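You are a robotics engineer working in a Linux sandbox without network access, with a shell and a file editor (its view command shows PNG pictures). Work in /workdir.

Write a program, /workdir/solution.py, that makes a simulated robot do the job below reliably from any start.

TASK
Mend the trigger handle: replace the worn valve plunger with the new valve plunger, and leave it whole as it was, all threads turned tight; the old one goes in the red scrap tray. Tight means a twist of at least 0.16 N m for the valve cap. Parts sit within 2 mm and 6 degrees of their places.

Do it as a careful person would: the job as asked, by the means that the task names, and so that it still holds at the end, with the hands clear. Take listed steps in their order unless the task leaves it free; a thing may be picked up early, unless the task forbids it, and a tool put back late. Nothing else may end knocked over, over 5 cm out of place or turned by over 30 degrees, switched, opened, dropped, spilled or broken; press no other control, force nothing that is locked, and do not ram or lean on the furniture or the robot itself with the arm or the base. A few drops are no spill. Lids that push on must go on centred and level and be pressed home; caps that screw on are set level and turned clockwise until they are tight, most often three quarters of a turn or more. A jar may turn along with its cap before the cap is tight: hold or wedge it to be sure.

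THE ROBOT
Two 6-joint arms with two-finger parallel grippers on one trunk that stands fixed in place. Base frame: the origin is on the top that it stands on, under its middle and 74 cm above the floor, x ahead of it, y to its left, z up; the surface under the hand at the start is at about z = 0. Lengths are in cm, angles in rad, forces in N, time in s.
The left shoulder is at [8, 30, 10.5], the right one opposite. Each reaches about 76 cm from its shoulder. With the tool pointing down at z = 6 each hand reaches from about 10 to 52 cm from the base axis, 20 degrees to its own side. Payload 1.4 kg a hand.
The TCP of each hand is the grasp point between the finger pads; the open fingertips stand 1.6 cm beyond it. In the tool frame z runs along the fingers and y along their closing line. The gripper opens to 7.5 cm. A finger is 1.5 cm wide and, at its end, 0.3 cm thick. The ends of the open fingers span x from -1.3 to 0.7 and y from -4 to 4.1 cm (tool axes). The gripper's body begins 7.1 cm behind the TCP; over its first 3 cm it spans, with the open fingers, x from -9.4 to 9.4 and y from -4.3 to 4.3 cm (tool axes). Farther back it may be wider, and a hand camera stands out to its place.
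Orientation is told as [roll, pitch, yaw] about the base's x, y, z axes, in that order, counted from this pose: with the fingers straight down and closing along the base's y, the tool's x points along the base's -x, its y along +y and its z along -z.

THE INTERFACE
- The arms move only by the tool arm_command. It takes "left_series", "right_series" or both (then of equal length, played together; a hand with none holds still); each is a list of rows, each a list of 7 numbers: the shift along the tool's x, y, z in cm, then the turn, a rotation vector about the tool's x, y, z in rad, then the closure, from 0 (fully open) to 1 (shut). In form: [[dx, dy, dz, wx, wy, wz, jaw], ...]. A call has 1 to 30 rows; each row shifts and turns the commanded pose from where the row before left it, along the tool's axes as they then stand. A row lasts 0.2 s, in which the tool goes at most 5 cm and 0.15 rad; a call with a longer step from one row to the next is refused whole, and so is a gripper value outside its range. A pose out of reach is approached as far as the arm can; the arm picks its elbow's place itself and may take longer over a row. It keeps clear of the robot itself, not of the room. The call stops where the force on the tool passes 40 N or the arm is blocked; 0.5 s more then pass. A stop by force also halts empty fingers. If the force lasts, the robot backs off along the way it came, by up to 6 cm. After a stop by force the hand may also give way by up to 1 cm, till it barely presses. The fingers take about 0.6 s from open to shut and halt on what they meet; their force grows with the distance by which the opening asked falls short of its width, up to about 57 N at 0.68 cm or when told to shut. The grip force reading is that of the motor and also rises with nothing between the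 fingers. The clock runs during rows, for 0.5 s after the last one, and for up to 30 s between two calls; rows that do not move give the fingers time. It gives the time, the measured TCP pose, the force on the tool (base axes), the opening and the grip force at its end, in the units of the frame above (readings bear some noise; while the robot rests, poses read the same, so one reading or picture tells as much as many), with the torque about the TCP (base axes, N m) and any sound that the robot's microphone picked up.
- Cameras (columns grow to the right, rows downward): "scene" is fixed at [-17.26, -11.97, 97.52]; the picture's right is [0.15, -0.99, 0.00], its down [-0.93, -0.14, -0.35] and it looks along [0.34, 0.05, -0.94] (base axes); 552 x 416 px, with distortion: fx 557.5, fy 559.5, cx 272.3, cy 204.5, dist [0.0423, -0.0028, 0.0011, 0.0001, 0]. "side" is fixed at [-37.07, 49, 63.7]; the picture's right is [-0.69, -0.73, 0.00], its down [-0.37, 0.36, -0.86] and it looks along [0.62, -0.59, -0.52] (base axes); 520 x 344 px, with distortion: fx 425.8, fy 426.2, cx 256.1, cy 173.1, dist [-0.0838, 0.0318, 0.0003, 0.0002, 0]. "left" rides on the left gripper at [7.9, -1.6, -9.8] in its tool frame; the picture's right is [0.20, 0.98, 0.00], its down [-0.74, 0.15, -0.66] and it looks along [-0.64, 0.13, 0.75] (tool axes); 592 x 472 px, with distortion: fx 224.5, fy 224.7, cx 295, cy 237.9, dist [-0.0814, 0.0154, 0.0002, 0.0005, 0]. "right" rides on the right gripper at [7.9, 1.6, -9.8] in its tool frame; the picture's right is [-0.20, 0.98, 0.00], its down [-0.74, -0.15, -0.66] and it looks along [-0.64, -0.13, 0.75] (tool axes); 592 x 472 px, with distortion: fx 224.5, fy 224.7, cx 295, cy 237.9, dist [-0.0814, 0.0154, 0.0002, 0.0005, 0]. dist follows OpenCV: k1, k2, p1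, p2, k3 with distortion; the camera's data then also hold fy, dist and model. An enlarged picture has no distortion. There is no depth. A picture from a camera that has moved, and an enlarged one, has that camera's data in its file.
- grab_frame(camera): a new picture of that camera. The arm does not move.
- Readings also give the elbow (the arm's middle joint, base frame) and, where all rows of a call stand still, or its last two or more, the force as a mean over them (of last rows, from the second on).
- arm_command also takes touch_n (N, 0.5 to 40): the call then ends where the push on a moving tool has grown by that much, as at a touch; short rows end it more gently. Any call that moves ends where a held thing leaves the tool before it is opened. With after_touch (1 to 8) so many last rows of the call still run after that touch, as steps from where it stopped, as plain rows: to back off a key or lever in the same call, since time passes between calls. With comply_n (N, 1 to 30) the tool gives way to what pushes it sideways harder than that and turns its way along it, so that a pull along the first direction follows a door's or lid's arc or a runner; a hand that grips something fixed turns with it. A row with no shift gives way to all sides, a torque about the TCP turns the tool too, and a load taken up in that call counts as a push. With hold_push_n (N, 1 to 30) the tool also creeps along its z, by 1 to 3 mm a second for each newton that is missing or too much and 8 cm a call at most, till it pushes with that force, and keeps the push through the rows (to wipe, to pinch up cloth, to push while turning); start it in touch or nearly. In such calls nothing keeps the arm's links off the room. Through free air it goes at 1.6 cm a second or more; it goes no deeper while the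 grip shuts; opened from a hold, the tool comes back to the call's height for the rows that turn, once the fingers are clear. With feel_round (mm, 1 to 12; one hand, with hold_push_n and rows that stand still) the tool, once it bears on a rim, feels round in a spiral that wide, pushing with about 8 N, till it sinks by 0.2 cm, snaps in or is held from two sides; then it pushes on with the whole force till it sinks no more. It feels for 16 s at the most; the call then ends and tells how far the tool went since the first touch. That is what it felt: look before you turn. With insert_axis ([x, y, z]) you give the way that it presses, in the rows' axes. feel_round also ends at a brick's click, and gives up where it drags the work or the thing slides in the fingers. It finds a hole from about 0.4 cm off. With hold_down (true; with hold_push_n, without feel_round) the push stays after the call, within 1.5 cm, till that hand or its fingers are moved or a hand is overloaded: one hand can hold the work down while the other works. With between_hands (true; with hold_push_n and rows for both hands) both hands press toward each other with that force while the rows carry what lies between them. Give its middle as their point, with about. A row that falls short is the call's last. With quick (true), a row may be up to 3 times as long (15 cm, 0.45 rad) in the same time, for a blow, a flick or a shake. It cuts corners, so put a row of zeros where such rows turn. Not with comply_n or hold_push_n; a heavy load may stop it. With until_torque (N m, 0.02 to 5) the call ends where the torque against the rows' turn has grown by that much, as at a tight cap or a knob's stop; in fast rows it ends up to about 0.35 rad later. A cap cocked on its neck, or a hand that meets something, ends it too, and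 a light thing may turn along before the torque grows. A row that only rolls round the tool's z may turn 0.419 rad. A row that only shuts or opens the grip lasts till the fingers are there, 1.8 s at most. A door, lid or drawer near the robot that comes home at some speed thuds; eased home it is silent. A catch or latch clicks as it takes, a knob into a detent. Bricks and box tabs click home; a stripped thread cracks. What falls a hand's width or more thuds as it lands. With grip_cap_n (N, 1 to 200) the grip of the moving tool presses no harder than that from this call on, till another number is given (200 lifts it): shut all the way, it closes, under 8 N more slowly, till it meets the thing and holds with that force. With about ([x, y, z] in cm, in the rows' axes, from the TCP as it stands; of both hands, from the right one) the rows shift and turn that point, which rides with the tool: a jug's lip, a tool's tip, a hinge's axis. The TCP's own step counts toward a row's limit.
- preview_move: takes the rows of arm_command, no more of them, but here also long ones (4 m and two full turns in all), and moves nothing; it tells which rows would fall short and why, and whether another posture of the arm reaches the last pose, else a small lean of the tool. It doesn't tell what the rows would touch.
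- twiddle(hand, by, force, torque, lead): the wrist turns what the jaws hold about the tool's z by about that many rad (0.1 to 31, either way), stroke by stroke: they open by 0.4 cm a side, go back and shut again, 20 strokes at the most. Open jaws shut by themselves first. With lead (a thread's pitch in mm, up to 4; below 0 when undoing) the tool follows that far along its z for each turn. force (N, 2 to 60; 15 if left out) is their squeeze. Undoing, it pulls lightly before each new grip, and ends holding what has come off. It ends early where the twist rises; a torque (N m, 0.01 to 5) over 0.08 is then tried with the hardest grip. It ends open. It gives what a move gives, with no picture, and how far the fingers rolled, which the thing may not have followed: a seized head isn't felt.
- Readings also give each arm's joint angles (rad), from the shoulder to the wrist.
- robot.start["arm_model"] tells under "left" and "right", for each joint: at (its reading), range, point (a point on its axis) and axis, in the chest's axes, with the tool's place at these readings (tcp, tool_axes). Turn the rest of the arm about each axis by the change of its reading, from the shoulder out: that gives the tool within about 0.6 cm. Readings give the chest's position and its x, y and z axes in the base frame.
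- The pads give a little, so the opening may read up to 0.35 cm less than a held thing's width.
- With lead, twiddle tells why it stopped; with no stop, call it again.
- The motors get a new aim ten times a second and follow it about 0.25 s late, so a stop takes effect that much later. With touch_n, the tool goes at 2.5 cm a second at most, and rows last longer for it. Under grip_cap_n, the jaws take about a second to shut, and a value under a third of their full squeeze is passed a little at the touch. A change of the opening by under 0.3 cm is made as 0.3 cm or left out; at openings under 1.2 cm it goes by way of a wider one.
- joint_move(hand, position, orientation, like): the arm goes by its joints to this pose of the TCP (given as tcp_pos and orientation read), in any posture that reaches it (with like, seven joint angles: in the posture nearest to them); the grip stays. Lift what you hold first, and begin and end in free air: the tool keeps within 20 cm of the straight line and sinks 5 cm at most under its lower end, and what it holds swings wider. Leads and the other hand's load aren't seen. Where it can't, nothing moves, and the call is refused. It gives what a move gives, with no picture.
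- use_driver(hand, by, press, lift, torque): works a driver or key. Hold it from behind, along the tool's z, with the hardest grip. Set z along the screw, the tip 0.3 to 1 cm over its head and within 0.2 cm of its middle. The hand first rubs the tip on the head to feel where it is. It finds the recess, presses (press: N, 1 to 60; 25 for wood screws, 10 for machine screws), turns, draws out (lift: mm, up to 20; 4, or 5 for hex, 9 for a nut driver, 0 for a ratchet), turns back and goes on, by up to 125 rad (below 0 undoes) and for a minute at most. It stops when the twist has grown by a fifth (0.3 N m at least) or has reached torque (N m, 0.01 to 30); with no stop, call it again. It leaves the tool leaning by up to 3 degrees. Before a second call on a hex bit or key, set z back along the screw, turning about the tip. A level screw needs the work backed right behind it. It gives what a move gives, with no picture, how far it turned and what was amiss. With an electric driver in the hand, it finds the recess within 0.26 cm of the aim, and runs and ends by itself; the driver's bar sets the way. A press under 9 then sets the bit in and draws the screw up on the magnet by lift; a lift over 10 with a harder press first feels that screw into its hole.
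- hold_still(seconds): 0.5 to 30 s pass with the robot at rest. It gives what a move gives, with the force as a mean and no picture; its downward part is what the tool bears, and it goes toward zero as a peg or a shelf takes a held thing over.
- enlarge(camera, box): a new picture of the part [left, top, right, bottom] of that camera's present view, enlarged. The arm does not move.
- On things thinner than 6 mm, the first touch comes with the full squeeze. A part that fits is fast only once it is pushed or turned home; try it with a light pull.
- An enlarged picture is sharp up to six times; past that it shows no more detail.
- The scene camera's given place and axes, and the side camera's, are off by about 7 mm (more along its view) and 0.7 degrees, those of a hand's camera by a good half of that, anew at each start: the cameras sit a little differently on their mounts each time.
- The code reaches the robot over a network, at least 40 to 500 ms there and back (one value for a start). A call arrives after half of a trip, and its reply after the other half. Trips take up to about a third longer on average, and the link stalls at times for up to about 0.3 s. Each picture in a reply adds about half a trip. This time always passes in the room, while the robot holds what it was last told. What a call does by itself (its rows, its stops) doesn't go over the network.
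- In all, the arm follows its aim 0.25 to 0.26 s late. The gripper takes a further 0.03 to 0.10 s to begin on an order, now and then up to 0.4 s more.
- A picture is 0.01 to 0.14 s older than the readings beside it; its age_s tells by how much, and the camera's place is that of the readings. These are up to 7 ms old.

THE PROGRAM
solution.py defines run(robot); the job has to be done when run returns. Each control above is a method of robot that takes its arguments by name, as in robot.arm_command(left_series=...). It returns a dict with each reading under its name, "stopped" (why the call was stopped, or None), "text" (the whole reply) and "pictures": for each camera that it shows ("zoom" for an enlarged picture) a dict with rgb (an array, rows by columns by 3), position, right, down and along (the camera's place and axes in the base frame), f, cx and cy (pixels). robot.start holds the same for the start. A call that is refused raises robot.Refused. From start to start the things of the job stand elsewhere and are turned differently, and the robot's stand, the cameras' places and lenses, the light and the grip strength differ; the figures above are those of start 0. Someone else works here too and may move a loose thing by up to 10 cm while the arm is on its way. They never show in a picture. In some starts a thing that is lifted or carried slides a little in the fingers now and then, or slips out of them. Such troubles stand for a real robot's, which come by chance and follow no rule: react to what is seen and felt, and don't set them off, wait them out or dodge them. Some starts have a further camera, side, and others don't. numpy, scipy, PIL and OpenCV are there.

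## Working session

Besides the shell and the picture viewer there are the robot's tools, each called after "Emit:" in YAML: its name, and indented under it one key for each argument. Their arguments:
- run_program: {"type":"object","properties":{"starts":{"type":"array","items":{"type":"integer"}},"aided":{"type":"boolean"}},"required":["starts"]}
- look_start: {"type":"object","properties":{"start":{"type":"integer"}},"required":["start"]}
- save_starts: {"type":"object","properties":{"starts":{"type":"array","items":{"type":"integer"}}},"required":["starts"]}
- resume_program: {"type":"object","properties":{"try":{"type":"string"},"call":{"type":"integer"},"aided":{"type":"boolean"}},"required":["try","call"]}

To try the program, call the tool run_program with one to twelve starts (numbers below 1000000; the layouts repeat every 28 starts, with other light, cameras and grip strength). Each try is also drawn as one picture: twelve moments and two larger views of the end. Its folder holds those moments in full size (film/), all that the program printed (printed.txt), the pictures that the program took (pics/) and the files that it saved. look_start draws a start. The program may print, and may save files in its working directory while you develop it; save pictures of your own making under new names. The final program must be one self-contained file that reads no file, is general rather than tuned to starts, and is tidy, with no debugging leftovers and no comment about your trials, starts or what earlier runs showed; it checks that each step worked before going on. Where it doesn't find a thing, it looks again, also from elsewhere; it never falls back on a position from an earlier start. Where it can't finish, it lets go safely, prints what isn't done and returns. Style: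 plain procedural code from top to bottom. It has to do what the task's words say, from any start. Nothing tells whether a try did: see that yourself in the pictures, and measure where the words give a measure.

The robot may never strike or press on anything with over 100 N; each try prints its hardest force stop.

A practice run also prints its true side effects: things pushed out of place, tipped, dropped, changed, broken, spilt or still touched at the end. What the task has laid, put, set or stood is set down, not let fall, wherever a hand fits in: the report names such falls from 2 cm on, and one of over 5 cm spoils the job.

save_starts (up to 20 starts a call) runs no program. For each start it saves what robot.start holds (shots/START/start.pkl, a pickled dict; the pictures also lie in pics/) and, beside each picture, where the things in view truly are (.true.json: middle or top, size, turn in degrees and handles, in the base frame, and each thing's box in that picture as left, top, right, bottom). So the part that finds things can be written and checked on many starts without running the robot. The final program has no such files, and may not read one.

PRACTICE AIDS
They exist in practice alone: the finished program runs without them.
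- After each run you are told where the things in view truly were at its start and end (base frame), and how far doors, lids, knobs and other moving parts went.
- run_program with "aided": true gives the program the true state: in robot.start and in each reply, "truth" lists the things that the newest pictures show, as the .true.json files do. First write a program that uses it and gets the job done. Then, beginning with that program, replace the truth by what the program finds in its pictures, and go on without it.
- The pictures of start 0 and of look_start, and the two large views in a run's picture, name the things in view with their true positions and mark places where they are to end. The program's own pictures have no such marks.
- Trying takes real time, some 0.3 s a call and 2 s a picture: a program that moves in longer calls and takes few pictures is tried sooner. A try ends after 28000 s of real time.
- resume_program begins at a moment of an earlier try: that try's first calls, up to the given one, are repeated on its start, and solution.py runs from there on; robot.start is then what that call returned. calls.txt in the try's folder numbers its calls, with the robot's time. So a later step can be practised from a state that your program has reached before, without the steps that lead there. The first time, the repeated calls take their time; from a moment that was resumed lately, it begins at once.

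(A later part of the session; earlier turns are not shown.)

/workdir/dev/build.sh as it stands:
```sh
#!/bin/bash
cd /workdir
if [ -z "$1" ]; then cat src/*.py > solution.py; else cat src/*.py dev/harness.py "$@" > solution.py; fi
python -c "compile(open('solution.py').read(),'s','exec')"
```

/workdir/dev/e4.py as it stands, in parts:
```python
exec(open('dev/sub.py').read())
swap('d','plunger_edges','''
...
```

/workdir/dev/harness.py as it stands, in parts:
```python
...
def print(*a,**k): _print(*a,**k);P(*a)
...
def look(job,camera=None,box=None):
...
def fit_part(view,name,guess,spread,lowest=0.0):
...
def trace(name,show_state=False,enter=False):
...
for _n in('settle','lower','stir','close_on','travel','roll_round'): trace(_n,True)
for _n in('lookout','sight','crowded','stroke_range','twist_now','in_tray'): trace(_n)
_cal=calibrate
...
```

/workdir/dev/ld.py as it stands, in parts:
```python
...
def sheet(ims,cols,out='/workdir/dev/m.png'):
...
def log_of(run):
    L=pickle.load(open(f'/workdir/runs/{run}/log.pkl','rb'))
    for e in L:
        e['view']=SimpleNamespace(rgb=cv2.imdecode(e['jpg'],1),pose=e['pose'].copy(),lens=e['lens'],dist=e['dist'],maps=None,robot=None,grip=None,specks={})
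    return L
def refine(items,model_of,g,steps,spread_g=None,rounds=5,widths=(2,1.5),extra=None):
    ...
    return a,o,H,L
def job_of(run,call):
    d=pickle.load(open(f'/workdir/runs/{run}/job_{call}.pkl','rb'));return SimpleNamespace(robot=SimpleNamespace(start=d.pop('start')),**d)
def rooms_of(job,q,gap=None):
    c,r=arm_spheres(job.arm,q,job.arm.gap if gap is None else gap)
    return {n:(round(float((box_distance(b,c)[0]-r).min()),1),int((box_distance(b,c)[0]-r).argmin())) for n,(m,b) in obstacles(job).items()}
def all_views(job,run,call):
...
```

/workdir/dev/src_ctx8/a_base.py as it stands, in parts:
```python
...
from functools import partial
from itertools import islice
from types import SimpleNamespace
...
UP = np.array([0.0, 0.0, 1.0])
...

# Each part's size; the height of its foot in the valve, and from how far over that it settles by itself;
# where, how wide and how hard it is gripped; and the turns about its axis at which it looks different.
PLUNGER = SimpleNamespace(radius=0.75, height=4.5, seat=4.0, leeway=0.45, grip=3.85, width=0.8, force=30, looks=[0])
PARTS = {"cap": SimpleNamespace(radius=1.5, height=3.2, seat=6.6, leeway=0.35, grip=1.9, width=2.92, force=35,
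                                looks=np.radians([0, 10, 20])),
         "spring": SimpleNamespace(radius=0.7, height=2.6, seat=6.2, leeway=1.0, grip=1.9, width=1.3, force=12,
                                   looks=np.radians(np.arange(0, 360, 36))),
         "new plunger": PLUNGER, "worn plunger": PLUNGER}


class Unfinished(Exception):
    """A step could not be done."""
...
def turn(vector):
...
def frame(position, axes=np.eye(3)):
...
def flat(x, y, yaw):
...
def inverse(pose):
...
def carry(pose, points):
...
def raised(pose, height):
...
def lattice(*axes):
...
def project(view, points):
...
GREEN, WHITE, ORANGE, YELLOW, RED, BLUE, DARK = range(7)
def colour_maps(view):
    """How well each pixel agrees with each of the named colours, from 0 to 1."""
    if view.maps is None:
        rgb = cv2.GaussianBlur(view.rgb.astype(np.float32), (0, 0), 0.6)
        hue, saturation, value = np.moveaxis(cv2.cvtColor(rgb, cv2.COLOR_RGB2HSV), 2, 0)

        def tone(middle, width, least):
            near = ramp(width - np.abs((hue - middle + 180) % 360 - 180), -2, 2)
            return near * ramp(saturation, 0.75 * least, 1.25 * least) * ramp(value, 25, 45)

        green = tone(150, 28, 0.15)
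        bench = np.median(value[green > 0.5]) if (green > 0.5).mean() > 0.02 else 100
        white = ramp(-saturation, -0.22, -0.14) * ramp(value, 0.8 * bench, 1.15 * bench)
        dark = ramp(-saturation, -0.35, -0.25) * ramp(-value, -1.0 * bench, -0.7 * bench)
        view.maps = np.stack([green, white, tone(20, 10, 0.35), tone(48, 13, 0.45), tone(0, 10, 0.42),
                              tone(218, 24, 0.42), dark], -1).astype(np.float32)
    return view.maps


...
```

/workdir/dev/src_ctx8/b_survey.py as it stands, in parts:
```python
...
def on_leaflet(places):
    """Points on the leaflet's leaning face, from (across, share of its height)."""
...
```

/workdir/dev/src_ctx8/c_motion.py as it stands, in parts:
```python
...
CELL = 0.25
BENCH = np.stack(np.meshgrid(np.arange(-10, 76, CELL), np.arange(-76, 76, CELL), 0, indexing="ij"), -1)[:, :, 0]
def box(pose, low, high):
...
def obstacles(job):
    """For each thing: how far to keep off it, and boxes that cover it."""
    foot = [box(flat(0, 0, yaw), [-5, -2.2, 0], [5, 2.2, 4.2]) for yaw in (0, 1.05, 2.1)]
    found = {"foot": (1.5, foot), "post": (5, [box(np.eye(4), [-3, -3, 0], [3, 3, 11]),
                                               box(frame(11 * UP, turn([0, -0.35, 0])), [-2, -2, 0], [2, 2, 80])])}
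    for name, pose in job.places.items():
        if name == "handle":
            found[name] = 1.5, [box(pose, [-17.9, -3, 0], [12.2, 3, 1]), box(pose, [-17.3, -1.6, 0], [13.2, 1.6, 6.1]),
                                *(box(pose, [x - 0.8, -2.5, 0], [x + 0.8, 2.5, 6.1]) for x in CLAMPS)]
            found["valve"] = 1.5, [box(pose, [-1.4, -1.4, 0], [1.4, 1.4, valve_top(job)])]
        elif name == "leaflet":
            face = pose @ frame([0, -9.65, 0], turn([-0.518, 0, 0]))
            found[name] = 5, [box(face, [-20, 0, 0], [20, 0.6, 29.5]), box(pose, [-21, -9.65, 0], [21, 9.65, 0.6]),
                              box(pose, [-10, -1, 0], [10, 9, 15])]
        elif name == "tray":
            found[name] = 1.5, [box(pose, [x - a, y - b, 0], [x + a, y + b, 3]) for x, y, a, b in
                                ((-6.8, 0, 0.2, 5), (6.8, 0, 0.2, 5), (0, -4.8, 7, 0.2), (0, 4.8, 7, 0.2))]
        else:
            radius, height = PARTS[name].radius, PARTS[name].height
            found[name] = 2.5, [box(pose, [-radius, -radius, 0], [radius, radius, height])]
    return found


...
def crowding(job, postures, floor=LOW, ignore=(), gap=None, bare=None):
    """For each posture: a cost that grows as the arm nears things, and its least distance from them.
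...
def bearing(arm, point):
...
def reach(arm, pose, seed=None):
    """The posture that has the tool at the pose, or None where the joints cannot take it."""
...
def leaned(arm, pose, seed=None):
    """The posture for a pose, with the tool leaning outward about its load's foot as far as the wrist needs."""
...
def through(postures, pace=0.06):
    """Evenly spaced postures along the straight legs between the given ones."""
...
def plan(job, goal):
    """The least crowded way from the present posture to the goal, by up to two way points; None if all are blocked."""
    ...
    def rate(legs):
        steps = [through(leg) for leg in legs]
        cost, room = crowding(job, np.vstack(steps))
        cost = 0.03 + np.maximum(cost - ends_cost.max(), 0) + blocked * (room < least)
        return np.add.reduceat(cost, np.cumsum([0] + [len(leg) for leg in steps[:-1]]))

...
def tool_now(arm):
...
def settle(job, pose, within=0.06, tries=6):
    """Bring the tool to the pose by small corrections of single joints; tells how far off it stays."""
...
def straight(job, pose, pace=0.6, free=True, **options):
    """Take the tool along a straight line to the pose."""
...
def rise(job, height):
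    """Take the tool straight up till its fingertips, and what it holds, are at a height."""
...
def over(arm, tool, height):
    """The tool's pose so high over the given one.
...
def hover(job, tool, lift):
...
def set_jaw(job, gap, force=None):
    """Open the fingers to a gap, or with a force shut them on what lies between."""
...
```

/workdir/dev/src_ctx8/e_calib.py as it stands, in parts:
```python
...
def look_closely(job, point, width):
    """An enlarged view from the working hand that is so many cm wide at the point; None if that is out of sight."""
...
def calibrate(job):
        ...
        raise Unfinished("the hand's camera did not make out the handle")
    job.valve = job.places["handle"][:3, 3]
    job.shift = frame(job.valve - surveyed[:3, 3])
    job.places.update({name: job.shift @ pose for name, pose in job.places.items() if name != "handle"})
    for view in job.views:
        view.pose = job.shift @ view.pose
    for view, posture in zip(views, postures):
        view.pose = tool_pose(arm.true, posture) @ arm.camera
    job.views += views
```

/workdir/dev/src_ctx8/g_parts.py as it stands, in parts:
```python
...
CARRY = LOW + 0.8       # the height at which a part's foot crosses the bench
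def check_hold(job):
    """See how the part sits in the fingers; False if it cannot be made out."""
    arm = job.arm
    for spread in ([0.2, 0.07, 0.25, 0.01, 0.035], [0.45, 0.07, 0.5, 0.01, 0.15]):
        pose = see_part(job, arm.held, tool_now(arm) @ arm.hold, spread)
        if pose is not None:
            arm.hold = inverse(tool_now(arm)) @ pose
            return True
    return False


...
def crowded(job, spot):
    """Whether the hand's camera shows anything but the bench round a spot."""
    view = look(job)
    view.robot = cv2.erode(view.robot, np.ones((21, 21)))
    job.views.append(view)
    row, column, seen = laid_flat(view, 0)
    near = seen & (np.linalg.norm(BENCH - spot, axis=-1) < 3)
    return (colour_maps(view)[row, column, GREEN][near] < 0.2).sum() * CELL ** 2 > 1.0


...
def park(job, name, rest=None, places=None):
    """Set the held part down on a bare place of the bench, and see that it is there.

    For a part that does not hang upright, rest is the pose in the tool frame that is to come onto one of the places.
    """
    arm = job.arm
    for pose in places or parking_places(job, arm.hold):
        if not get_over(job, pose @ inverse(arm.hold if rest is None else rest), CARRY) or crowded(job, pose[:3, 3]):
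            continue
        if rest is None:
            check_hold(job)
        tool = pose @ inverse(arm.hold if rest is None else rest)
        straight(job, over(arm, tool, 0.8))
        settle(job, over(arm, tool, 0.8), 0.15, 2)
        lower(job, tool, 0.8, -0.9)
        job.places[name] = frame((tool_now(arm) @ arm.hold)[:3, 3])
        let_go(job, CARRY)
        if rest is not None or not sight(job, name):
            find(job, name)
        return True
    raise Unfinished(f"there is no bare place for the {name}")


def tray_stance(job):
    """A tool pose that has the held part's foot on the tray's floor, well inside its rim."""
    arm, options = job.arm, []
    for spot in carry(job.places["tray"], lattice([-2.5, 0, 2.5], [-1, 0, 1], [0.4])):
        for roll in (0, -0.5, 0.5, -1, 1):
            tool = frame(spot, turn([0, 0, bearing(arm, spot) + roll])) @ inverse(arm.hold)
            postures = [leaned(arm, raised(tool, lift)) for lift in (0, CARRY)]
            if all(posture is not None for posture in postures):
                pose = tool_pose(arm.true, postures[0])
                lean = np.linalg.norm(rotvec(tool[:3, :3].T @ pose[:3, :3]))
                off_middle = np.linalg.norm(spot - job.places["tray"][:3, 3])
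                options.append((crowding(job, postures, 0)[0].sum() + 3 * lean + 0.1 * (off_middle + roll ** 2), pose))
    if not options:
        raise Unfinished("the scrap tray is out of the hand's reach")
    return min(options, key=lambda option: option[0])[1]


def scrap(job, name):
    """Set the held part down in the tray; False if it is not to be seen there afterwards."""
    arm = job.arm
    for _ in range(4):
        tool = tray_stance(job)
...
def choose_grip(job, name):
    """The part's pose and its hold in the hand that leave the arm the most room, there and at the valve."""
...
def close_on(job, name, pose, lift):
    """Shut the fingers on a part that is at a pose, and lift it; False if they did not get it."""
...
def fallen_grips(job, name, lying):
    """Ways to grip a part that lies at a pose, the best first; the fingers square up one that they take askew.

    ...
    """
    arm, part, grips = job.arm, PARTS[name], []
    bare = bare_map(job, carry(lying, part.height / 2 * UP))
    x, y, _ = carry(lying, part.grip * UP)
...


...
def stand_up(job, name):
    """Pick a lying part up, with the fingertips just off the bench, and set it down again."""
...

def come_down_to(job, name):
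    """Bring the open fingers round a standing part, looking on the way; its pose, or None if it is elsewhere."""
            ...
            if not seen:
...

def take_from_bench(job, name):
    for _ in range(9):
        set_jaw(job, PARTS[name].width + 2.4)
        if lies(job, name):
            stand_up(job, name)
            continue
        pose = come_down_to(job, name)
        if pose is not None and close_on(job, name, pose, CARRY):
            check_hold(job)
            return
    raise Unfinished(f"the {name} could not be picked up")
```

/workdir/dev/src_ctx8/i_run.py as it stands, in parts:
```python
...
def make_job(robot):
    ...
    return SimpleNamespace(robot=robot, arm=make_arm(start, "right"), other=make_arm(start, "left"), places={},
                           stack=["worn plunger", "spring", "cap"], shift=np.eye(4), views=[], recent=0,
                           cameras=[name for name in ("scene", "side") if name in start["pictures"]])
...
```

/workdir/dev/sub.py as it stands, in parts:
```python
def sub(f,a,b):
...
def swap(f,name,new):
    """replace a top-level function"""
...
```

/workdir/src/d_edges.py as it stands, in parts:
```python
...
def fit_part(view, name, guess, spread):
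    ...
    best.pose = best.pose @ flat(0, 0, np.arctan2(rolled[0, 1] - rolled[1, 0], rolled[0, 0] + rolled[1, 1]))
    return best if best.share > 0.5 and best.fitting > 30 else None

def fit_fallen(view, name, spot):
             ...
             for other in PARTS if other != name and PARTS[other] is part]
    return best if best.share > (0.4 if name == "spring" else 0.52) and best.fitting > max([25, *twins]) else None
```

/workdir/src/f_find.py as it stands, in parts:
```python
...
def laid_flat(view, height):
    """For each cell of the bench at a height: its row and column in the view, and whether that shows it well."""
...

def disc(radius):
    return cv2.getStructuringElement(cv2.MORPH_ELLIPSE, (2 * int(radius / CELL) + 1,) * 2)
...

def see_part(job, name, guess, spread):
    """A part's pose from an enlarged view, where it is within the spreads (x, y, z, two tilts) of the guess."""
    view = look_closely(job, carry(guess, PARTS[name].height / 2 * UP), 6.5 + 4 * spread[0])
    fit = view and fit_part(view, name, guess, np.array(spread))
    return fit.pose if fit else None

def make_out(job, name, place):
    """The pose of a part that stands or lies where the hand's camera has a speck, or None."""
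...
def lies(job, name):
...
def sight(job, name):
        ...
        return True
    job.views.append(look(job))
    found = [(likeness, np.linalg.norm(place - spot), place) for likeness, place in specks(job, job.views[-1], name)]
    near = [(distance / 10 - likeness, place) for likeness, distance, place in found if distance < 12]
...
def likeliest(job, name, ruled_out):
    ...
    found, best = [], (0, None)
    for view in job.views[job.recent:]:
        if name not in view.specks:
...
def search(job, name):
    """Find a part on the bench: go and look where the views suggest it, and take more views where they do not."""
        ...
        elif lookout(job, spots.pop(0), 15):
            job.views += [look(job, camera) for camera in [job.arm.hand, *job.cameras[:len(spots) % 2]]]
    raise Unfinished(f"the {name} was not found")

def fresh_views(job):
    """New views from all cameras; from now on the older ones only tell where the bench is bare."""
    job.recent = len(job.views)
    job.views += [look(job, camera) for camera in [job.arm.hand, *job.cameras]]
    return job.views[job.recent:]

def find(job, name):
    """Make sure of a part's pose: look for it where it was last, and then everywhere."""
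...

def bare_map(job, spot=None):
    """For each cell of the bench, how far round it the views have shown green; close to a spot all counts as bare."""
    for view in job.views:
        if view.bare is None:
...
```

```bash
cd /workdir && cat > dev/t70.py <<'EOF'
exec(open('/workdir/dev/ld.py').read())
run='031_start124';job=job_of(run,194);arm=job.arm;M=pickle.load(open(f'/workdir/runs/{run}/moves.pkl','rb'))
for nm,p in (('start',flat(30.1,-47.6,np.radians(122))),('end',flat(32.5,-51.9,np.radians(123)))):
    job.places['leaflet']=p;print(nm,[(m['call'],rooms_of(job,m['q'])['leaflet']) for m in M if 193<m['call']<212][::2])
print([m['q'].round(2) for m in M if m['call']==203],arm.true.points[:3],arm.read.points[:3])
job.places['leaflet']=flat(30.1,-47.6,np.radians(122))
for q in ([0.14, 0.68, 1.51, 0.03, 2.23, 0.07],[0.09, 0.61, 1.62, -0.03, 2.19, 0.53],[0.14, 0.78, 1.27, 0.4, 2.43, 0.9]): print(rooms_of(job,np.array(q)))
print(arm.limits)
EOF
python dev/t70.py; ls shots | head -50 | tr '\n' ' '; ls runs/031_start124/pics | head -20
```

```text
start [(195, (-2.7, 5)), (200, (-3.1, 5)), (202, (-3.0, 5)), (204, (-3.0, 5)), (206, (-2.8, 5)), (208, (-2.7, 5)), (211, (-2.7, 5))]
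end [(195, (2.1, 6)), (200, (1.8, 6)), (202, (1.8, 6)), (204, (1.8, 6)), (206, (2.0, 6)), (208, (2.1, 6)), (211, (2.0, 6))]
[array([-0.06,  0.92,  0.83,  0.77,  1.8 ,  0.52])] [[  8.61 -29.52   5.83]
 [ 10.58 -29.51   9.94]
 [  0.77 -29.72  34.45]] [[  6.   -30.     6.41]
 [  8.   -29.97  10.5 ]
 [ -1.62 -30.11  35.09]]
{'foot': (21.2, 1), 'post': (21.9, 1), 'leaflet': (-0.3, 5), 'handle': (3.5, 22), 'valve': (9.2, 22), 'tray': (0.3, 37), 'new plunger': (12.0, 1), 'cap': (12.6, 1), 'spring': (21.1, 22)}
{'foot': (21.3, 1), 'post': (22.0, 1), 'leaflet': (-0.5, 5), 'handle': (3.7, 29), 'valve': (11.1, 22), 'tray': (0.5, 37), 'new plunger': (12.1, 1), 'cap': (12.5, 1), 'spring': (20.9, 22)}
{'foot': (21.2, 1), 'post': (21.9, 1), 'leaflet': (-0.6, 5), 'handle': (5.5, 29), 'valve': (15.3, 22), 'tray': (0.8, 37), 'new plunger': (12.0, 1), 'cap': (12.6, 1), 'spring': (22.7, 22)}
[[-2.58  3.02]
 [-1.54  2.06]
 [ 0.03  3.05]
 [-1.54  1.54]
 [ 0.03  3.11]
 [-2.06  2.06]]
0 1 10 11 12 13 14 15 16 17 18 19 2 20 21 22 23 24 25 26 27 28 29 3 30 31 32 33 34 35 36 37 38 39 4 5 6 7 8 9 000_left.json
000_left.png
000_right.json
000_right.png
000_scene.json
000_scene.png
000_side.json
000_side.png
003_right.json
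003_right.png
005_right.json
005_right.png
008_right.json
008_right.png
010_right.json
010_right.png
013_right.json
013_right.png
015_right.json
015_right.png
```

```bash
cd /workdir && cat > dev/t70.py <<'EOF'
exec(open('/workdir/dev/ld.py').read())
run='031_start124';job=job_of(run,194);arm=job.arm;M=pickle.load(open(f'/workdir/runs/{run}/moves.pkl','rb'))
tool=tray_stance(job);g=leaned(arm,over(arm,tool,CARRY),leaned(arm,tool));w=plan(job,g)
job.places['leaflet']=flat(32.5,-51.9,np.radians(123))
for q in w: print(q,rooms_of(job,q)['leaflet'])
print([(m['call'],m['tag'],m['q'][:3].round(2)) for m in M if 206<m['call']<214])
import json
print([t for t in (lambda j: j if isinstance(j,list) else j.get('things',j))(json.load(open(glob.glob('/workdir/shots/12/pics/*scene.true.json')[0]))) if 'leaflet' in str(t)])
EOF
python dev/t70.py
```

```text
[ 0.18 -0.02  1.83  0.79  1.67  0.27] (7.8, 6)
[0.16 0.06 1.73 0.8  1.68 0.29] (7.2, 6)
[0.14 0.14 1.64 0.8  1.69 0.31] (6.7, 6)
[0.11 0.22 1.54 0.81 1.7  0.34] (6.1, 6)
[0.09 0.29 1.44 0.81 1.72 0.36] (5.6, 6)
[0.07 0.37 1.35 0.82 1.73 0.38] (5.1, 6)
[0.05 0.45 1.25 0.82 1.74 0.41] (4.6, 6)
[0.03 0.53 1.16 0.82 1.75 0.43] (4.1, 6)
[0.01 0.61 1.06 0.83 1.76 0.45] (3.6, 6)
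[-0.02  0.69  0.97  0.83  1.78  0.48] (3.1, 6)
[-0.04  0.76  0.87  0.84  1.79  0.5 ] (2.6, 6)
[-0.06  0.84  0.78  0.84  1.8   0.52] (2.1, 6)
[(207, 'scrap', array([-0.06,  0.87,  0.78])), (208, 'scrap', array([-0.06,  0.85,  0.81])), (209, 'scrap', array([-0.06,  0.85,  0.76])), (211, 'take_from_bench', array([-0.06,  0.85,  0.78])), (212, 'take_from_bench/travel', array([ 1.38, -0.52,  2.26])), (213, 'take_from_bench/travel', array([ 1.38, -0.52,  2.26]))]
[{'name': 'leaflet', 'centre': [30.1, -47.6, 13.3], 'size': [42.0, 19.3, 26.5], 'yaw': 122.0, 'tilt': 0, 'foot_top_z': [0.0, 26.5], 'box': [131, -9, 348, 141]}]
```

```bash
cd /workdir && cat > dev/t71.py <<'EOF'
exec(open('/workdir/dev/ld.py').read())
run='031_start124';job=job_of(run,194);L=log_of(run);ims=[]
P=flat(32.5,-51.9,np.radians(123))
for e in L:
    if e['box'] is None and e['call'] in (197,198,275,276,315):
        v=e['view'];im=cv2.resize(v.rgb[:,:,::-1],None,fx=1.6,fy=1.6,interpolation=cv2.INTER_CUBIC).copy()
        for w,c in ((20,(0,255,255)),(21,(255,0,255))):
            for p in project(v,carry(P,on_leaflet(lattice([-w,w],np.linspace(0,1,12))))): cv2.circle(im,tuple(np.round(p*1.6).astype(int).tolist()),1,c,-1)
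        cv2.putText(im,f"c{e['call']} {e['cam']}",(4,16),0,.5,(255,255,255),1);ims.append(im)
sheet(ims[:4],2)
EOF
python dev/t71.py
```

```text
(no output)
```

View /workdir/dev/m.png

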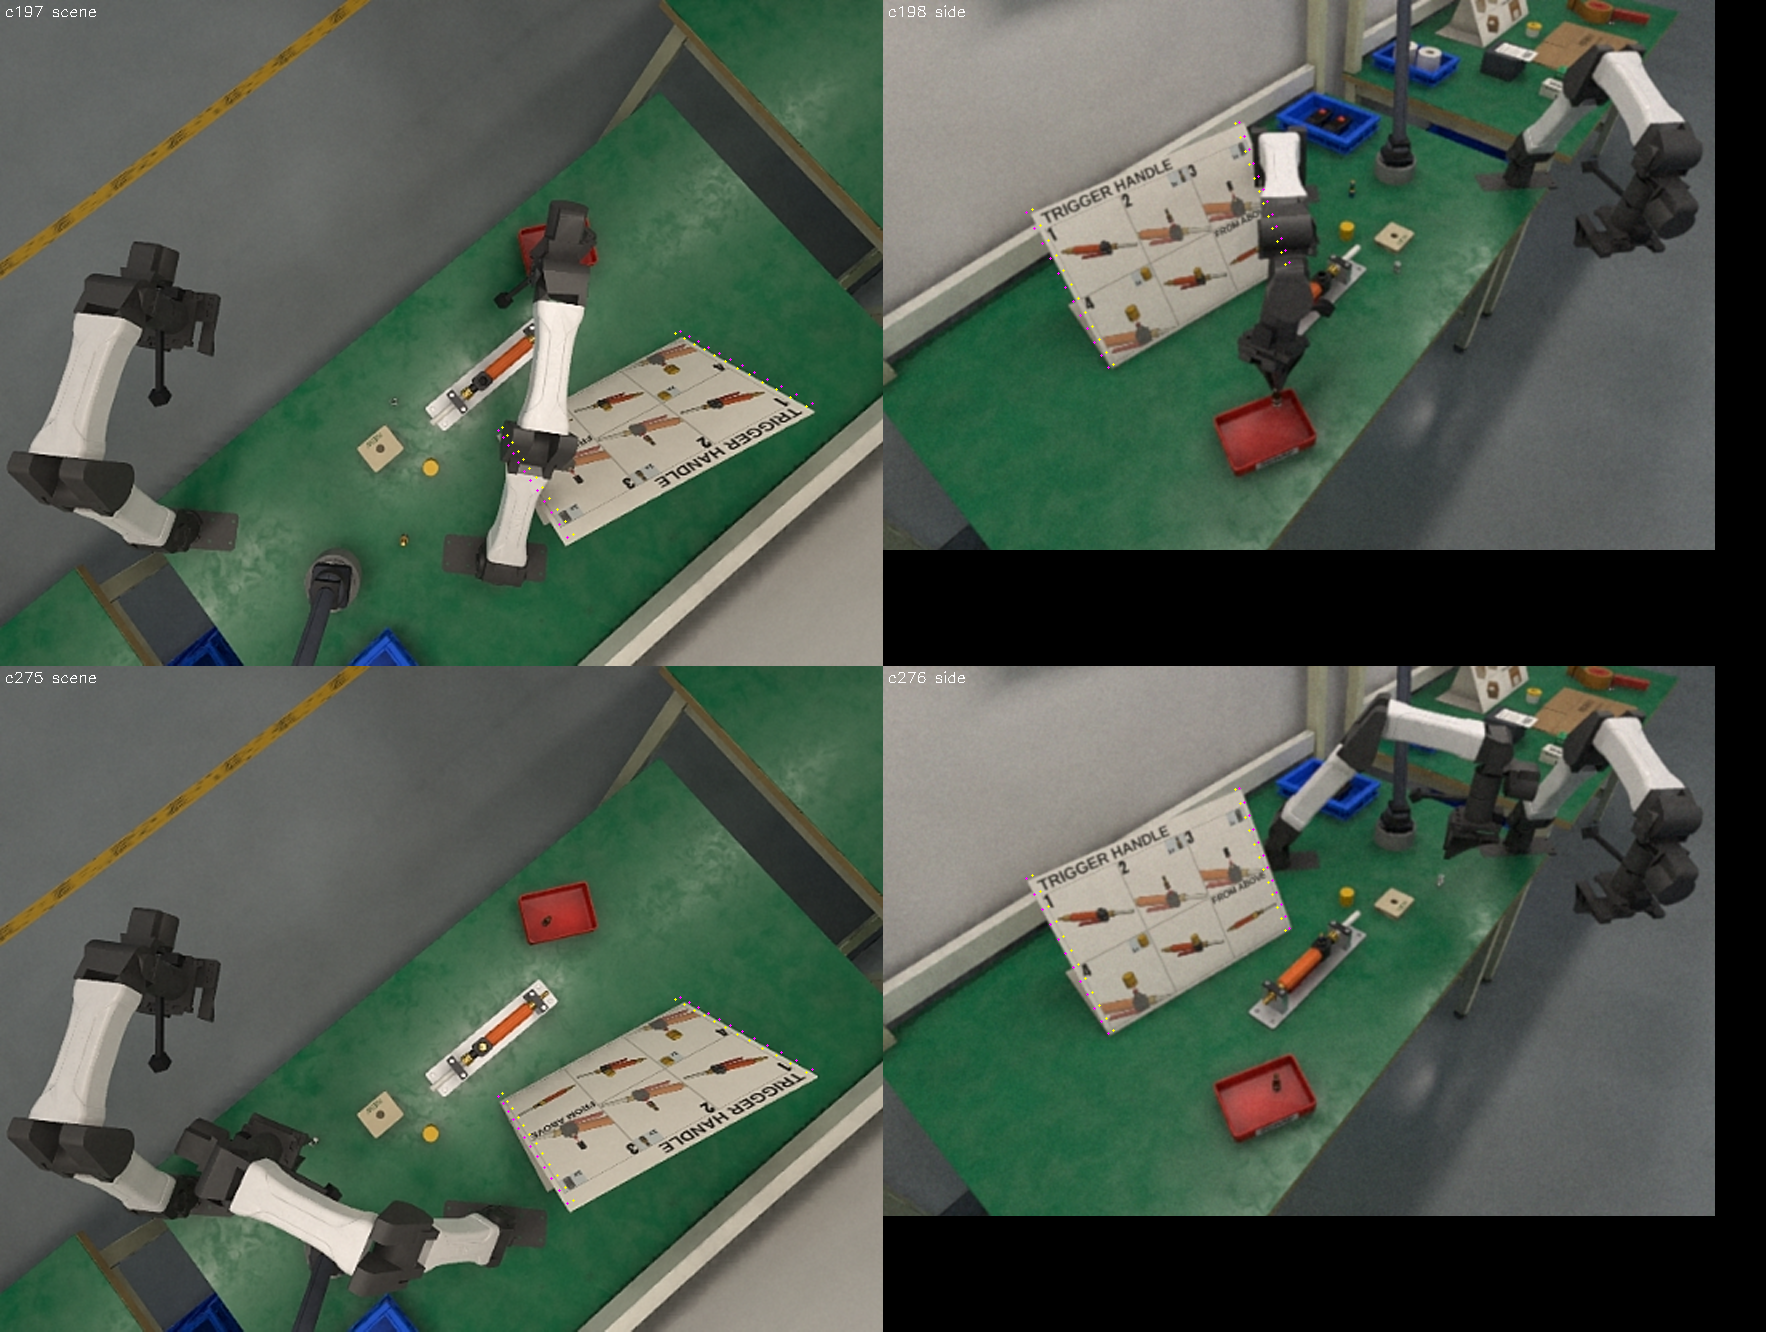

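```bash
cd /workdir && python - <<'EOF'
exec(open('dev/sub.py').read())
sub('c','box(face, [-20, 0, 0], [20, 0.6, 29.5])','box(face, [-21, 0, 0], [21, 0.6, 30])')
EOF
cat > dev/t69.py <<'EOF'
exec(open('/workdir/dev/ld.py').read())
job=job_of('031_start124',194);arm=job.arm;O=[];t0=time.time();job.places['leaflet']=flat(30.1,-47.6,np.radians(122))
rng=np.random.default_rng(0);B=np.full(BENCH.shape[:2],9.)
def ev(x):
    if abs(x[0])>4.3 or abs(x[1])>2.5 or not 0.4<=x[2]<=ZMAX: return -99,None
    spot=carry(job.places['tray'],x[:3])
    tool=frame(spot,turn([0,0,bearing(arm,spot)+x[4]])@turn([0,-x[3],0])@turn([0,0,x[5]]))@inverse(arm.hold)
    q=reach(arm,tool,[0.1,0.6,1.4,0.3,2,0])
    if q is None: return -99,None
    R=rooms_of(job,q);r=crowding(job,q,-0.5,['leaflet'],bare=B)[1][0]
    return min(R['leaflet'][0],3)+3*min(r-NEED,0),(R['leaflet'],r.round(1),q.round(2))
for ZMAX,NEED in((0.8,1.0),(0.8,0.5),(1.8,1.0)):
  for rep in range(2):
    X=np.c_[rng.uniform(-4.3,4.3,300),rng.uniform(-2.5,2.5,300),rng.uniform(.4,ZMAX,300),rng.uniform(0,1.3,300),rng.uniform(-1.6,.3,300),rng.uniform(-3,3,300)]
    S=[ev(x)[0] for x in X];x=X[np.argmax(S)];s=max(S)
    for i in range(700):
        y=x+rng.normal(size=6)*[1,.7,.2,.1,.15,.3]*rng.choice([1,.4]);y[:3]=np.clip(y[:3],[-4.3,-2.5,.4],[4.3,2.5,ZMAX]);v=ev(y)[0]
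        if v>=s: x,s=y,v
    print(ZMAX,NEED,x,ev(x))
EOF
python dev/t69.py
```

```text
0.8 1.0 [ 0.77 -0.58  0.73  0.46  0.66  0.42] (-2.3, ((-2.3, 6), np.float64(1.1), array([-0.33,  0.87,  1.04,  0.59,  0.8 , -1.05])))
0.8 1.0 [-2.99  0.24  0.8   0.64 -0.37 -0.45] (-1.4, ((-1.4, 5), np.float64(1.0), array([ 0.09,  0.59,  1.71, -0.21,  2.21,  0.76])))
0.8 0.5 [-3.23 -2.5   0.73  0.61 -0.82  0.29] (-1.1, ((-1.1, 5), np.float64(0.5), array([ 0.14,  0.62,  1.64, -0.05,  2.31,  0.4 ])))
0.8 0.5 [-3.45 -1.96  0.55  0.61 -0.71 -0.1 ] (np.float64(-1.1172198351050873), ((-1.1, 5), np.float64(0.5), array([0.14, 0.64, 1.6 , 0.01, 2.39, 0.73])))
1.8 1.0 [-3.64 -2.26  1.78  0.65 -0.76 -0.21] (-0.9, ((-0.9, 5), np.float64(1.0), array([0.17, 0.65, 1.54, 0.12, 2.5 , 0.92])))
1.8 1.0 [-3.5  -2.21  1.8   0.64 -0.66  0.02] (-0.9, ((-0.9, 5), np.float64(1.1), array([ 0.14,  0.56,  1.73, -0.16,  2.32,  0.51])))
```

```bash
cd /workdir && cat dev/sub.py && python - <<'EOF'
exec(open('dev/sub.py').read())
# memory
sub('c','''        steps = [through(leg) for leg in legs]
        cost, room = crowding(job, np.vstack(steps))
''','''        steps = [through(leg) for leg in legs]
        cost, room = np.hstack([crowding(job, np.vstack(steps[i:i + 8])) for i in range(0, len(steps), 8)])
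''')
sub('a','dark], -1).astype(np.float32)','dark], -1).astype(np.float16)')
sub('a','''grip=None,
                           specks={}, bare=None)''','''grip=None,
                           specks={})''')
sub('f','job.views.append(look(job))\n    found =','view, = keep(job, [look(job)])\n    found =')
sub('f','specks(job, job.views[-1], name)]','specks(job, view, name)]')
sub('f','for view in job.views[job.recent:]:','for view in job.views:')
sub('f','job.views += [look(job, camera) for camera in [job.arm.hand, *job.cameras[:len(spots) % 2]]]','keep(job, [look(job, camera) for camera in [job.arm.hand, *job.cameras[:len(spots) % 2]]])')
swap('f','fresh_views','''def fresh_views(job):
    """New views from all cameras, in place of those kept so far."""
    job.views = []
    return keep(job, [look(job, camera) for camera in [job.arm.hand, *job.cameras]])
''')
swap('f','bare_map','''def bare_map(job, spot=UP, radius=0.0):
    """For each cell of the bench, how far round it the views have shown green; close to a spot all counts as bare."""
    bare = job.bare | (np.linalg.norm(BENCH - spot, axis=-1) < radius)
    bare = cv2.morphologyEx(bare.astype(np.uint8), cv2.MORPH_CLOSE, disc(0.3))
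    return cv2.distanceTransform(bare, cv2.DIST_L2, 5) * CELL
''')
sub('f','''def disc(radius):''','''def keep(job, views):
    """Keep views for finding small parts, and note where they show the bare bench."""
    for view in views:
        row, column, seen = laid_flat(view, 0)
        job.bare = job.bare | seen & (colour_maps(view)[row, column, GREEN] > 0.3)
    job.views += views
    return views


def disc(radius):''')
sub('e','''    job.views += views
''','''    views, job.views, job.bare = job.views + views, [], False
    keep(job, views)
''')
sub('g','    job.views.append(view)\n','    keep(job, [view])\n')
sub('g','bare_map(job, carry(lying, part.height / 2 * UP))','bare_map(job, carry(lying, part.height / 2 * UP), 4)')
sub('i','views=[], recent=0,','views=[], bare=False,')
# tray
swap('g','tray_stance','''def tray_stance(job):
    """A tool pose that has the held part's foot on the tray's floor; it leans only as the arm needs for room."""
    arm, tray, options = job.arm, job.places["tray"], []
    bare = bare_map(job, tray[:3, 3], 9.5)
    for lean in np.arange(6) * 0.15:
        spots = carry(tray, lattice([-3, 0, 3], [-1.5, 0, 1.5], [0.4 + 0.7 * lean]))
        for spot, (aside, roll) in product(spots, lattice([0, -0.4, 0.4, -0.8, 0.8], [0, -0.4, 0.4])):
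            axes = turn([0, 0, bearing(arm, spot) + aside]) @ turn([0, -lean, 0]) @ turn([0, 0, roll])
            tool = frame(spot, axes) @ inverse(arm.hold)
            low = reach(arm, tool)
            high = None if low is None else leaned(arm, raised(tool, CARRY), low)
            if high is not None:
                cost, room = crowding(job, [low, high], -0.3, gap=arm.gap + 2, bare=bare)
                awkward = 3 * lean + 0.1 * (np.linalg.norm(spot - tray[:3, 3]) + aside ** 2 + roll ** 2)
                options.append((cost.sum() + 10 * max(-room.min(), 0) + awkward, tool))
        if any(cost < 3 * lean + 1.5 for cost, _ in options):
            break
    if not options:
        raise Unfinished("the scrap tray is out of the hand's reach")
    return min(options, key=lambda option: option[0])[1]
''')
sub('a','from itertools import islice','from itertools import islice, product')
# spring thresholds
sub('a','''# Each part's size; the height of its foot in the valve, and from how far over that it settles by itself;
# where, how wide and how hard it is gripped; and the turns about its axis at which it looks different.
PLUNGER = SimpleNamespace(radius=0.75, height=4.5, seat=4.0, leeway=0.45, grip=3.85, width=0.8, force=30, looks=[0])
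PARTS = {"cap": SimpleNamespace(radius=1.5, height=3.2, seat=6.6, leeway=0.35, grip=1.9, width=2.92, force=35,
                                looks=np.radians([0, 10, 20])),
         "spring": SimpleNamespace(radius=0.7, height=2.6, seat=6.2, leeway=1.0, grip=1.9, width=1.3, force=12,
                                   looks=np.radians(np.arange(0, 360, 36))),''','''# Each part's size; the height of its foot in the valve, and from how far over that it settles by itself;
# where, how wide and how hard it is gripped; the turns about its axis at which it looks different, and the
# share of its edges that a picture of it on the bench shows at the least.
PLUNGER = SimpleNamespace(radius=0.75, height=4.5, seat=4.0, leeway=0.45, grip=3.85, width=0.8, force=30,
                          looks=[0], shows=0.52)
PARTS = {"cap": SimpleNamespace(radius=1.5, height=3.2, seat=6.6, leeway=0.35, grip=1.9, width=2.92, force=35,
                                looks=np.radians([0, 10, 20]), shows=0.52),
         "spring": SimpleNamespace(radius=0.7, height=2.6, seat=6.2, leeway=1.0, grip=1.9, width=1.3, force=12,
                                   looks=np.radians(np.arange(0, 360, 36)), shows=0.33),''')
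sub('d','return best if best.share > 0.5 and best.fitting > 30 else None','return best if best.share > PARTS[name].shows and best.fitting > 28 else None')
sub('d','(0.4 if name == "spring" else 0.52)','max(part.shows, 0.4)')
swap('f','see_part','''def see_part(job, name, guess, spread):
    """A part's fit in an enlarged view, where it is within the spreads (x, y, z, two tilts) of the guess."""
    view = look_closely(job, carry(guess, PARTS[name].height / 2 * UP), 6.5 + 4 * spread[0])
    return view and fit_part(view, name, guess, np.array(spread))
''')
swap('f','sight','''def stands(job, name):
    """Whether the hand's camera shows a part standing at its noted place, which is then set right."""
    fit = see_part(job, name, frame(job.places[name][:3, 3]), [0.4, 0.4, 0.25, 0.02, 0.02])
    if fit:
        job.places[name] = frame(fit.pose[:3, 3])
    return bool(fit)


def sight(job, name):
    """Look for a part on the bench near its noted place, and note its pose; False if it is not there."""
    if not lies(job, name) and stands(job, name):
        return True
    spot, (view,) = job.places[name][:3, 3], keep(job, [look(job)])
    found = [(likeness, np.linalg.norm(place - spot), place) for likeness, place in specks(job, view, name)]
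    near = [(distance / 10 - likeness, place) for likeness, distance, place in found if distance < 12]
    for _, place in sorted(near, key=lambda speck: speck[0])[:2]:
        pose = make_out(job, name, place)
        if pose is not None:
            job.places[name] = pose
            return True
    return False
''')
sub('g','''        pose = see_part(job, arm.held, tool_now(arm) @ arm.hold, spread)
        if pose is not None:
            arm.hold = inverse(tool_now(arm)) @ pose
''','''        fit = see_part(job, arm.held, tool_now(arm) @ arm.hold, spread)
        if fit and fit.share > 0.5:
            arm.hold = inverse(tool_now(arm)) @ fit.pose
''')
sub('g','if rest is not None or not sight(job, name):','if rest is not None or not stands(job, name):')
swap('g','come_down_to','''def come_down_to(job, name, looking):
    """Bring the open fingers round a standing part; its pose, or None if a look on the way shows it elsewhere."""
    pose, hold = choose_grip(job, name)
    hover(job, pose @ inverse(hold), CARRY)
    for height in (1.2, 0):
        if looking and not (stands(job, name) and np.linalg.norm((job.places[name] - pose)[:3, 3]) < 0.5 + height):
            return None
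        pose[:3, 3] = job.places[name][:3, 3]
        straight(job, raised(pose @ inverse(hold), height))
    return pose if settle(job, pose @ inverse(hold), 0.08) < 0.4 else None
''')
swap('g','take_from_bench','''def take_from_bench(job, name):
    """Pick a part up by its top. Every third try goes by the view from above alone, as glare can spoil close ones."""
    for attempt in range(9):
        set_jaw(job, PARTS[name].width + 2.4)
        if lies(job, name):
            stand_up(job, name)
            continue
        pose = come_down_to(job, name, looking=attempt % 3 < 2)
        if pose is not None and close_on(job, name, pose, CARRY):
            check_hold(job)
            return
        rise(job, CARRY)
        find(job, name)
    raise Unfinished(f"the {name} could not be picked up")
''')
EOF
sed -i "s/for _n in('lookout','sight',/for _n in('lookout','sight','stands',/" dev/harness.py
python - <<'EOF'
s=open('/workdir/dev/ld.py').read()
s=s.replace("def job_of(run,call):\n    d=pickle.load(open(f'/workdir/runs/{run}/job_{call}.pkl','rb'));return SimpleNamespace(robot=SimpleNamespace(start=d.pop('start')),**d)","def job_of(run,call):\n    d=pickle.load(open(f'/workdir/runs/{run}/job_{call}.pkl','rb'));job=SimpleNamespace(robot=SimpleNamespace(start=d.pop('start')),**d)\n    if 'bare' not in d:\n        job.bare=False;V=job.views;job.views=[];keep(job,V)\n    return job")
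open('/workdir/dev/ld.py','w').write(s)
EOF
cat > dev/t72.py <<'EOF'
exec(open('/workdir/dev/ld.py').read())
import re,resource
for d in sorted(glob.glob('/workdir/runs/031_*/trace.txt')):
    run=d.split('/')[-2];c=re.search(r'c(\d+)\] *> scrap',open(d).read()).group(1);job=job_of(run,c);t0=time.time();tool=tray_stance(job);t1=time.time()-t0
    q=reach(job.arm,tool);R=rooms_of(job,q);part=tool@job.arm.hold;w=plan(job,leaned(job.arm,raised(tool,CARRY),q))
    print(run,f'{t1:.1f}s',carry(inverse(job.places['tray']),part[:3,3]),'tilt',np.degrees(np.arccos(part[2,2])).round(),q,R['leaflet'],R['tray'],crowding(job,q,-.3,['leaflet'],bare=bare_map(job,job.places['tray'][:3,3],9.5))[1],w is not None and min(rooms_of(job,x)['leaflet'] for x in w),resource.getrusage(0).ru_maxrss//1024)
EOF
python dev/t72.py
```

```text
def sub(f,a,b):
    f=f if '/' in f else __import__('glob').glob(f'/workdir/src/{f}*.py')[0]
    s=open(f).read();assert s.count(a)==1,(f,s.count(a),a);open(f,'w').write(s.replace(a,b))
def swap(f,name,new):
    """replace a top-level function"""
    import re
    f=f if '/' in f else __import__('glob').glob(f'/workdir/src/{f}*.py')[0]
    s=open(f).read();m=re.search(rf'^def {name}\(.*?(?=^\S|\Z)',s.replace('\n\n\n','\n\n\n'),re.S|re.M)
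    i=s.index(f'def {name}(');m=re.search(r'\n\n\n(?=\S)',s[i:]);j=i+m.start()+1 if m else len(s)
    open(f,'w').write(s[:i]+new.strip('\n')+'\n'+s[j:] if new.strip() else s[:i]+s[j+2:])
031_start124 2.3s [-3.   -1.5   0.82] tilt 34.0 [0.15 0.69 1.49 0.12 2.41 0.72] (-1.9, 5) (0.8, 37) [0.66] (-1.7, 5) 205
031_start212 1.8s [ 3.   -0.    0.71] tilt 26.0 [0.08 0.82 0.98 1.05 1.96 0.82] (2.6, 5) (1.4, 33) [0.94] (2.8, 5) 280
031_start241 0.4s [0.  0.  0.4] tilt 0.0 [-1.11  0.13  1.94  1.05  1.6  -0.04] (17.2, 29) (3.7, 32) [0.7] (4.7, 64) 289
031_start359 0.3s [ 0.  -0.   0.4] tilt 0.0 [-1.56 -0.02  2.09  1.    1.59 -0.05] (24.1, 0) (3.6, 39) [0.7] (9.5, 64) 289
031_start446 0.3s [0.  0.  0.4] tilt nan [-0.9   0.21  1.86  1.07  1.6   0.  ] (20.0, 0) (3.6, 45) [0.7] (3.8, 64) 291
031_start584 0.4s [ 0.  -1.5  0.4] tilt nan [1.26 0.65 1.22 1.28 1.53 1.11] (18.7, 0) (2.3, 34) [0.7] (8.3, 23) 293
031_start613 0.3s [ 0.  -0.   0.4] tilt 0.0 [-1.18 -0.02  2.1   1.07  1.6   0.03] (21.4, 26) (3.7, 34) [0.7] (9.1, 64) 293
031_start643 0.3s [0.  0.  0.4] tilt 0.0 [-1.36 -0.    2.08  1.04  1.58 -0.06] (26.4, 0) (3.6, 38) [0.7] (11.2, 64) 293
031_start657 1.3s [3.   1.5  0.61] tilt 17.0 [ 0.04  0.92  0.77  1.13  1.57 -0.29] (4.1, 0) (1.5, 33) [0.88] (4.1, 0) 293
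031_start690 0.7s [0.  0.  0.4] tilt 0.0 [0.64 0.83 0.94 1.39 1.55 0.01] (6.1, 1) (3.6, 45) [0.7] (5.5, 1) 293
031_start703 0.3s [0.  0.  0.4] tilt nan [-1.23 -0.07  2.15  1.02  1.59  0.03] (16.4, 23) (3.7, 34) [0.7] (6.4, 64) 293
031_start91 1.7s [0.   0.   0.61] tilt 17.0 [-0.32  0.9   0.79  1.02  1.57 -0.33] (2.2, 0) (2.9, 32) [0.88] (1.8, 0) 293/workdir/dev/t72.py:6: RuntimeWarning: invalid value encountered in arccos
  print(run,f'{t1:.1f}s',carry(inverse(job.places['tray']),part[:3,3]),'tilt',np.degrees(np.arccos(part[2,2])).round(),q,R['leaflet'],R['tray'],crowding(job,q,-.3,['leaflet'],bare=bare_map(job,job.places['tray'][:3,3],9.5))[1],w is not None and min(rooms_of(job,x)['leaflet'] for x in w),resource.getrusage(0).ru_maxrss//1024)
```

```bash
cd /workdir && rm -f runs/0[0-2]*/job_*.pkl.tmp; dev/build.sh dev/none.py && awk 'length>120' src/*.py | head; python -m pyflakes <(cat src/*.py) 2>&1 | head
```

```text
python3.13: No module named pyflakes
```

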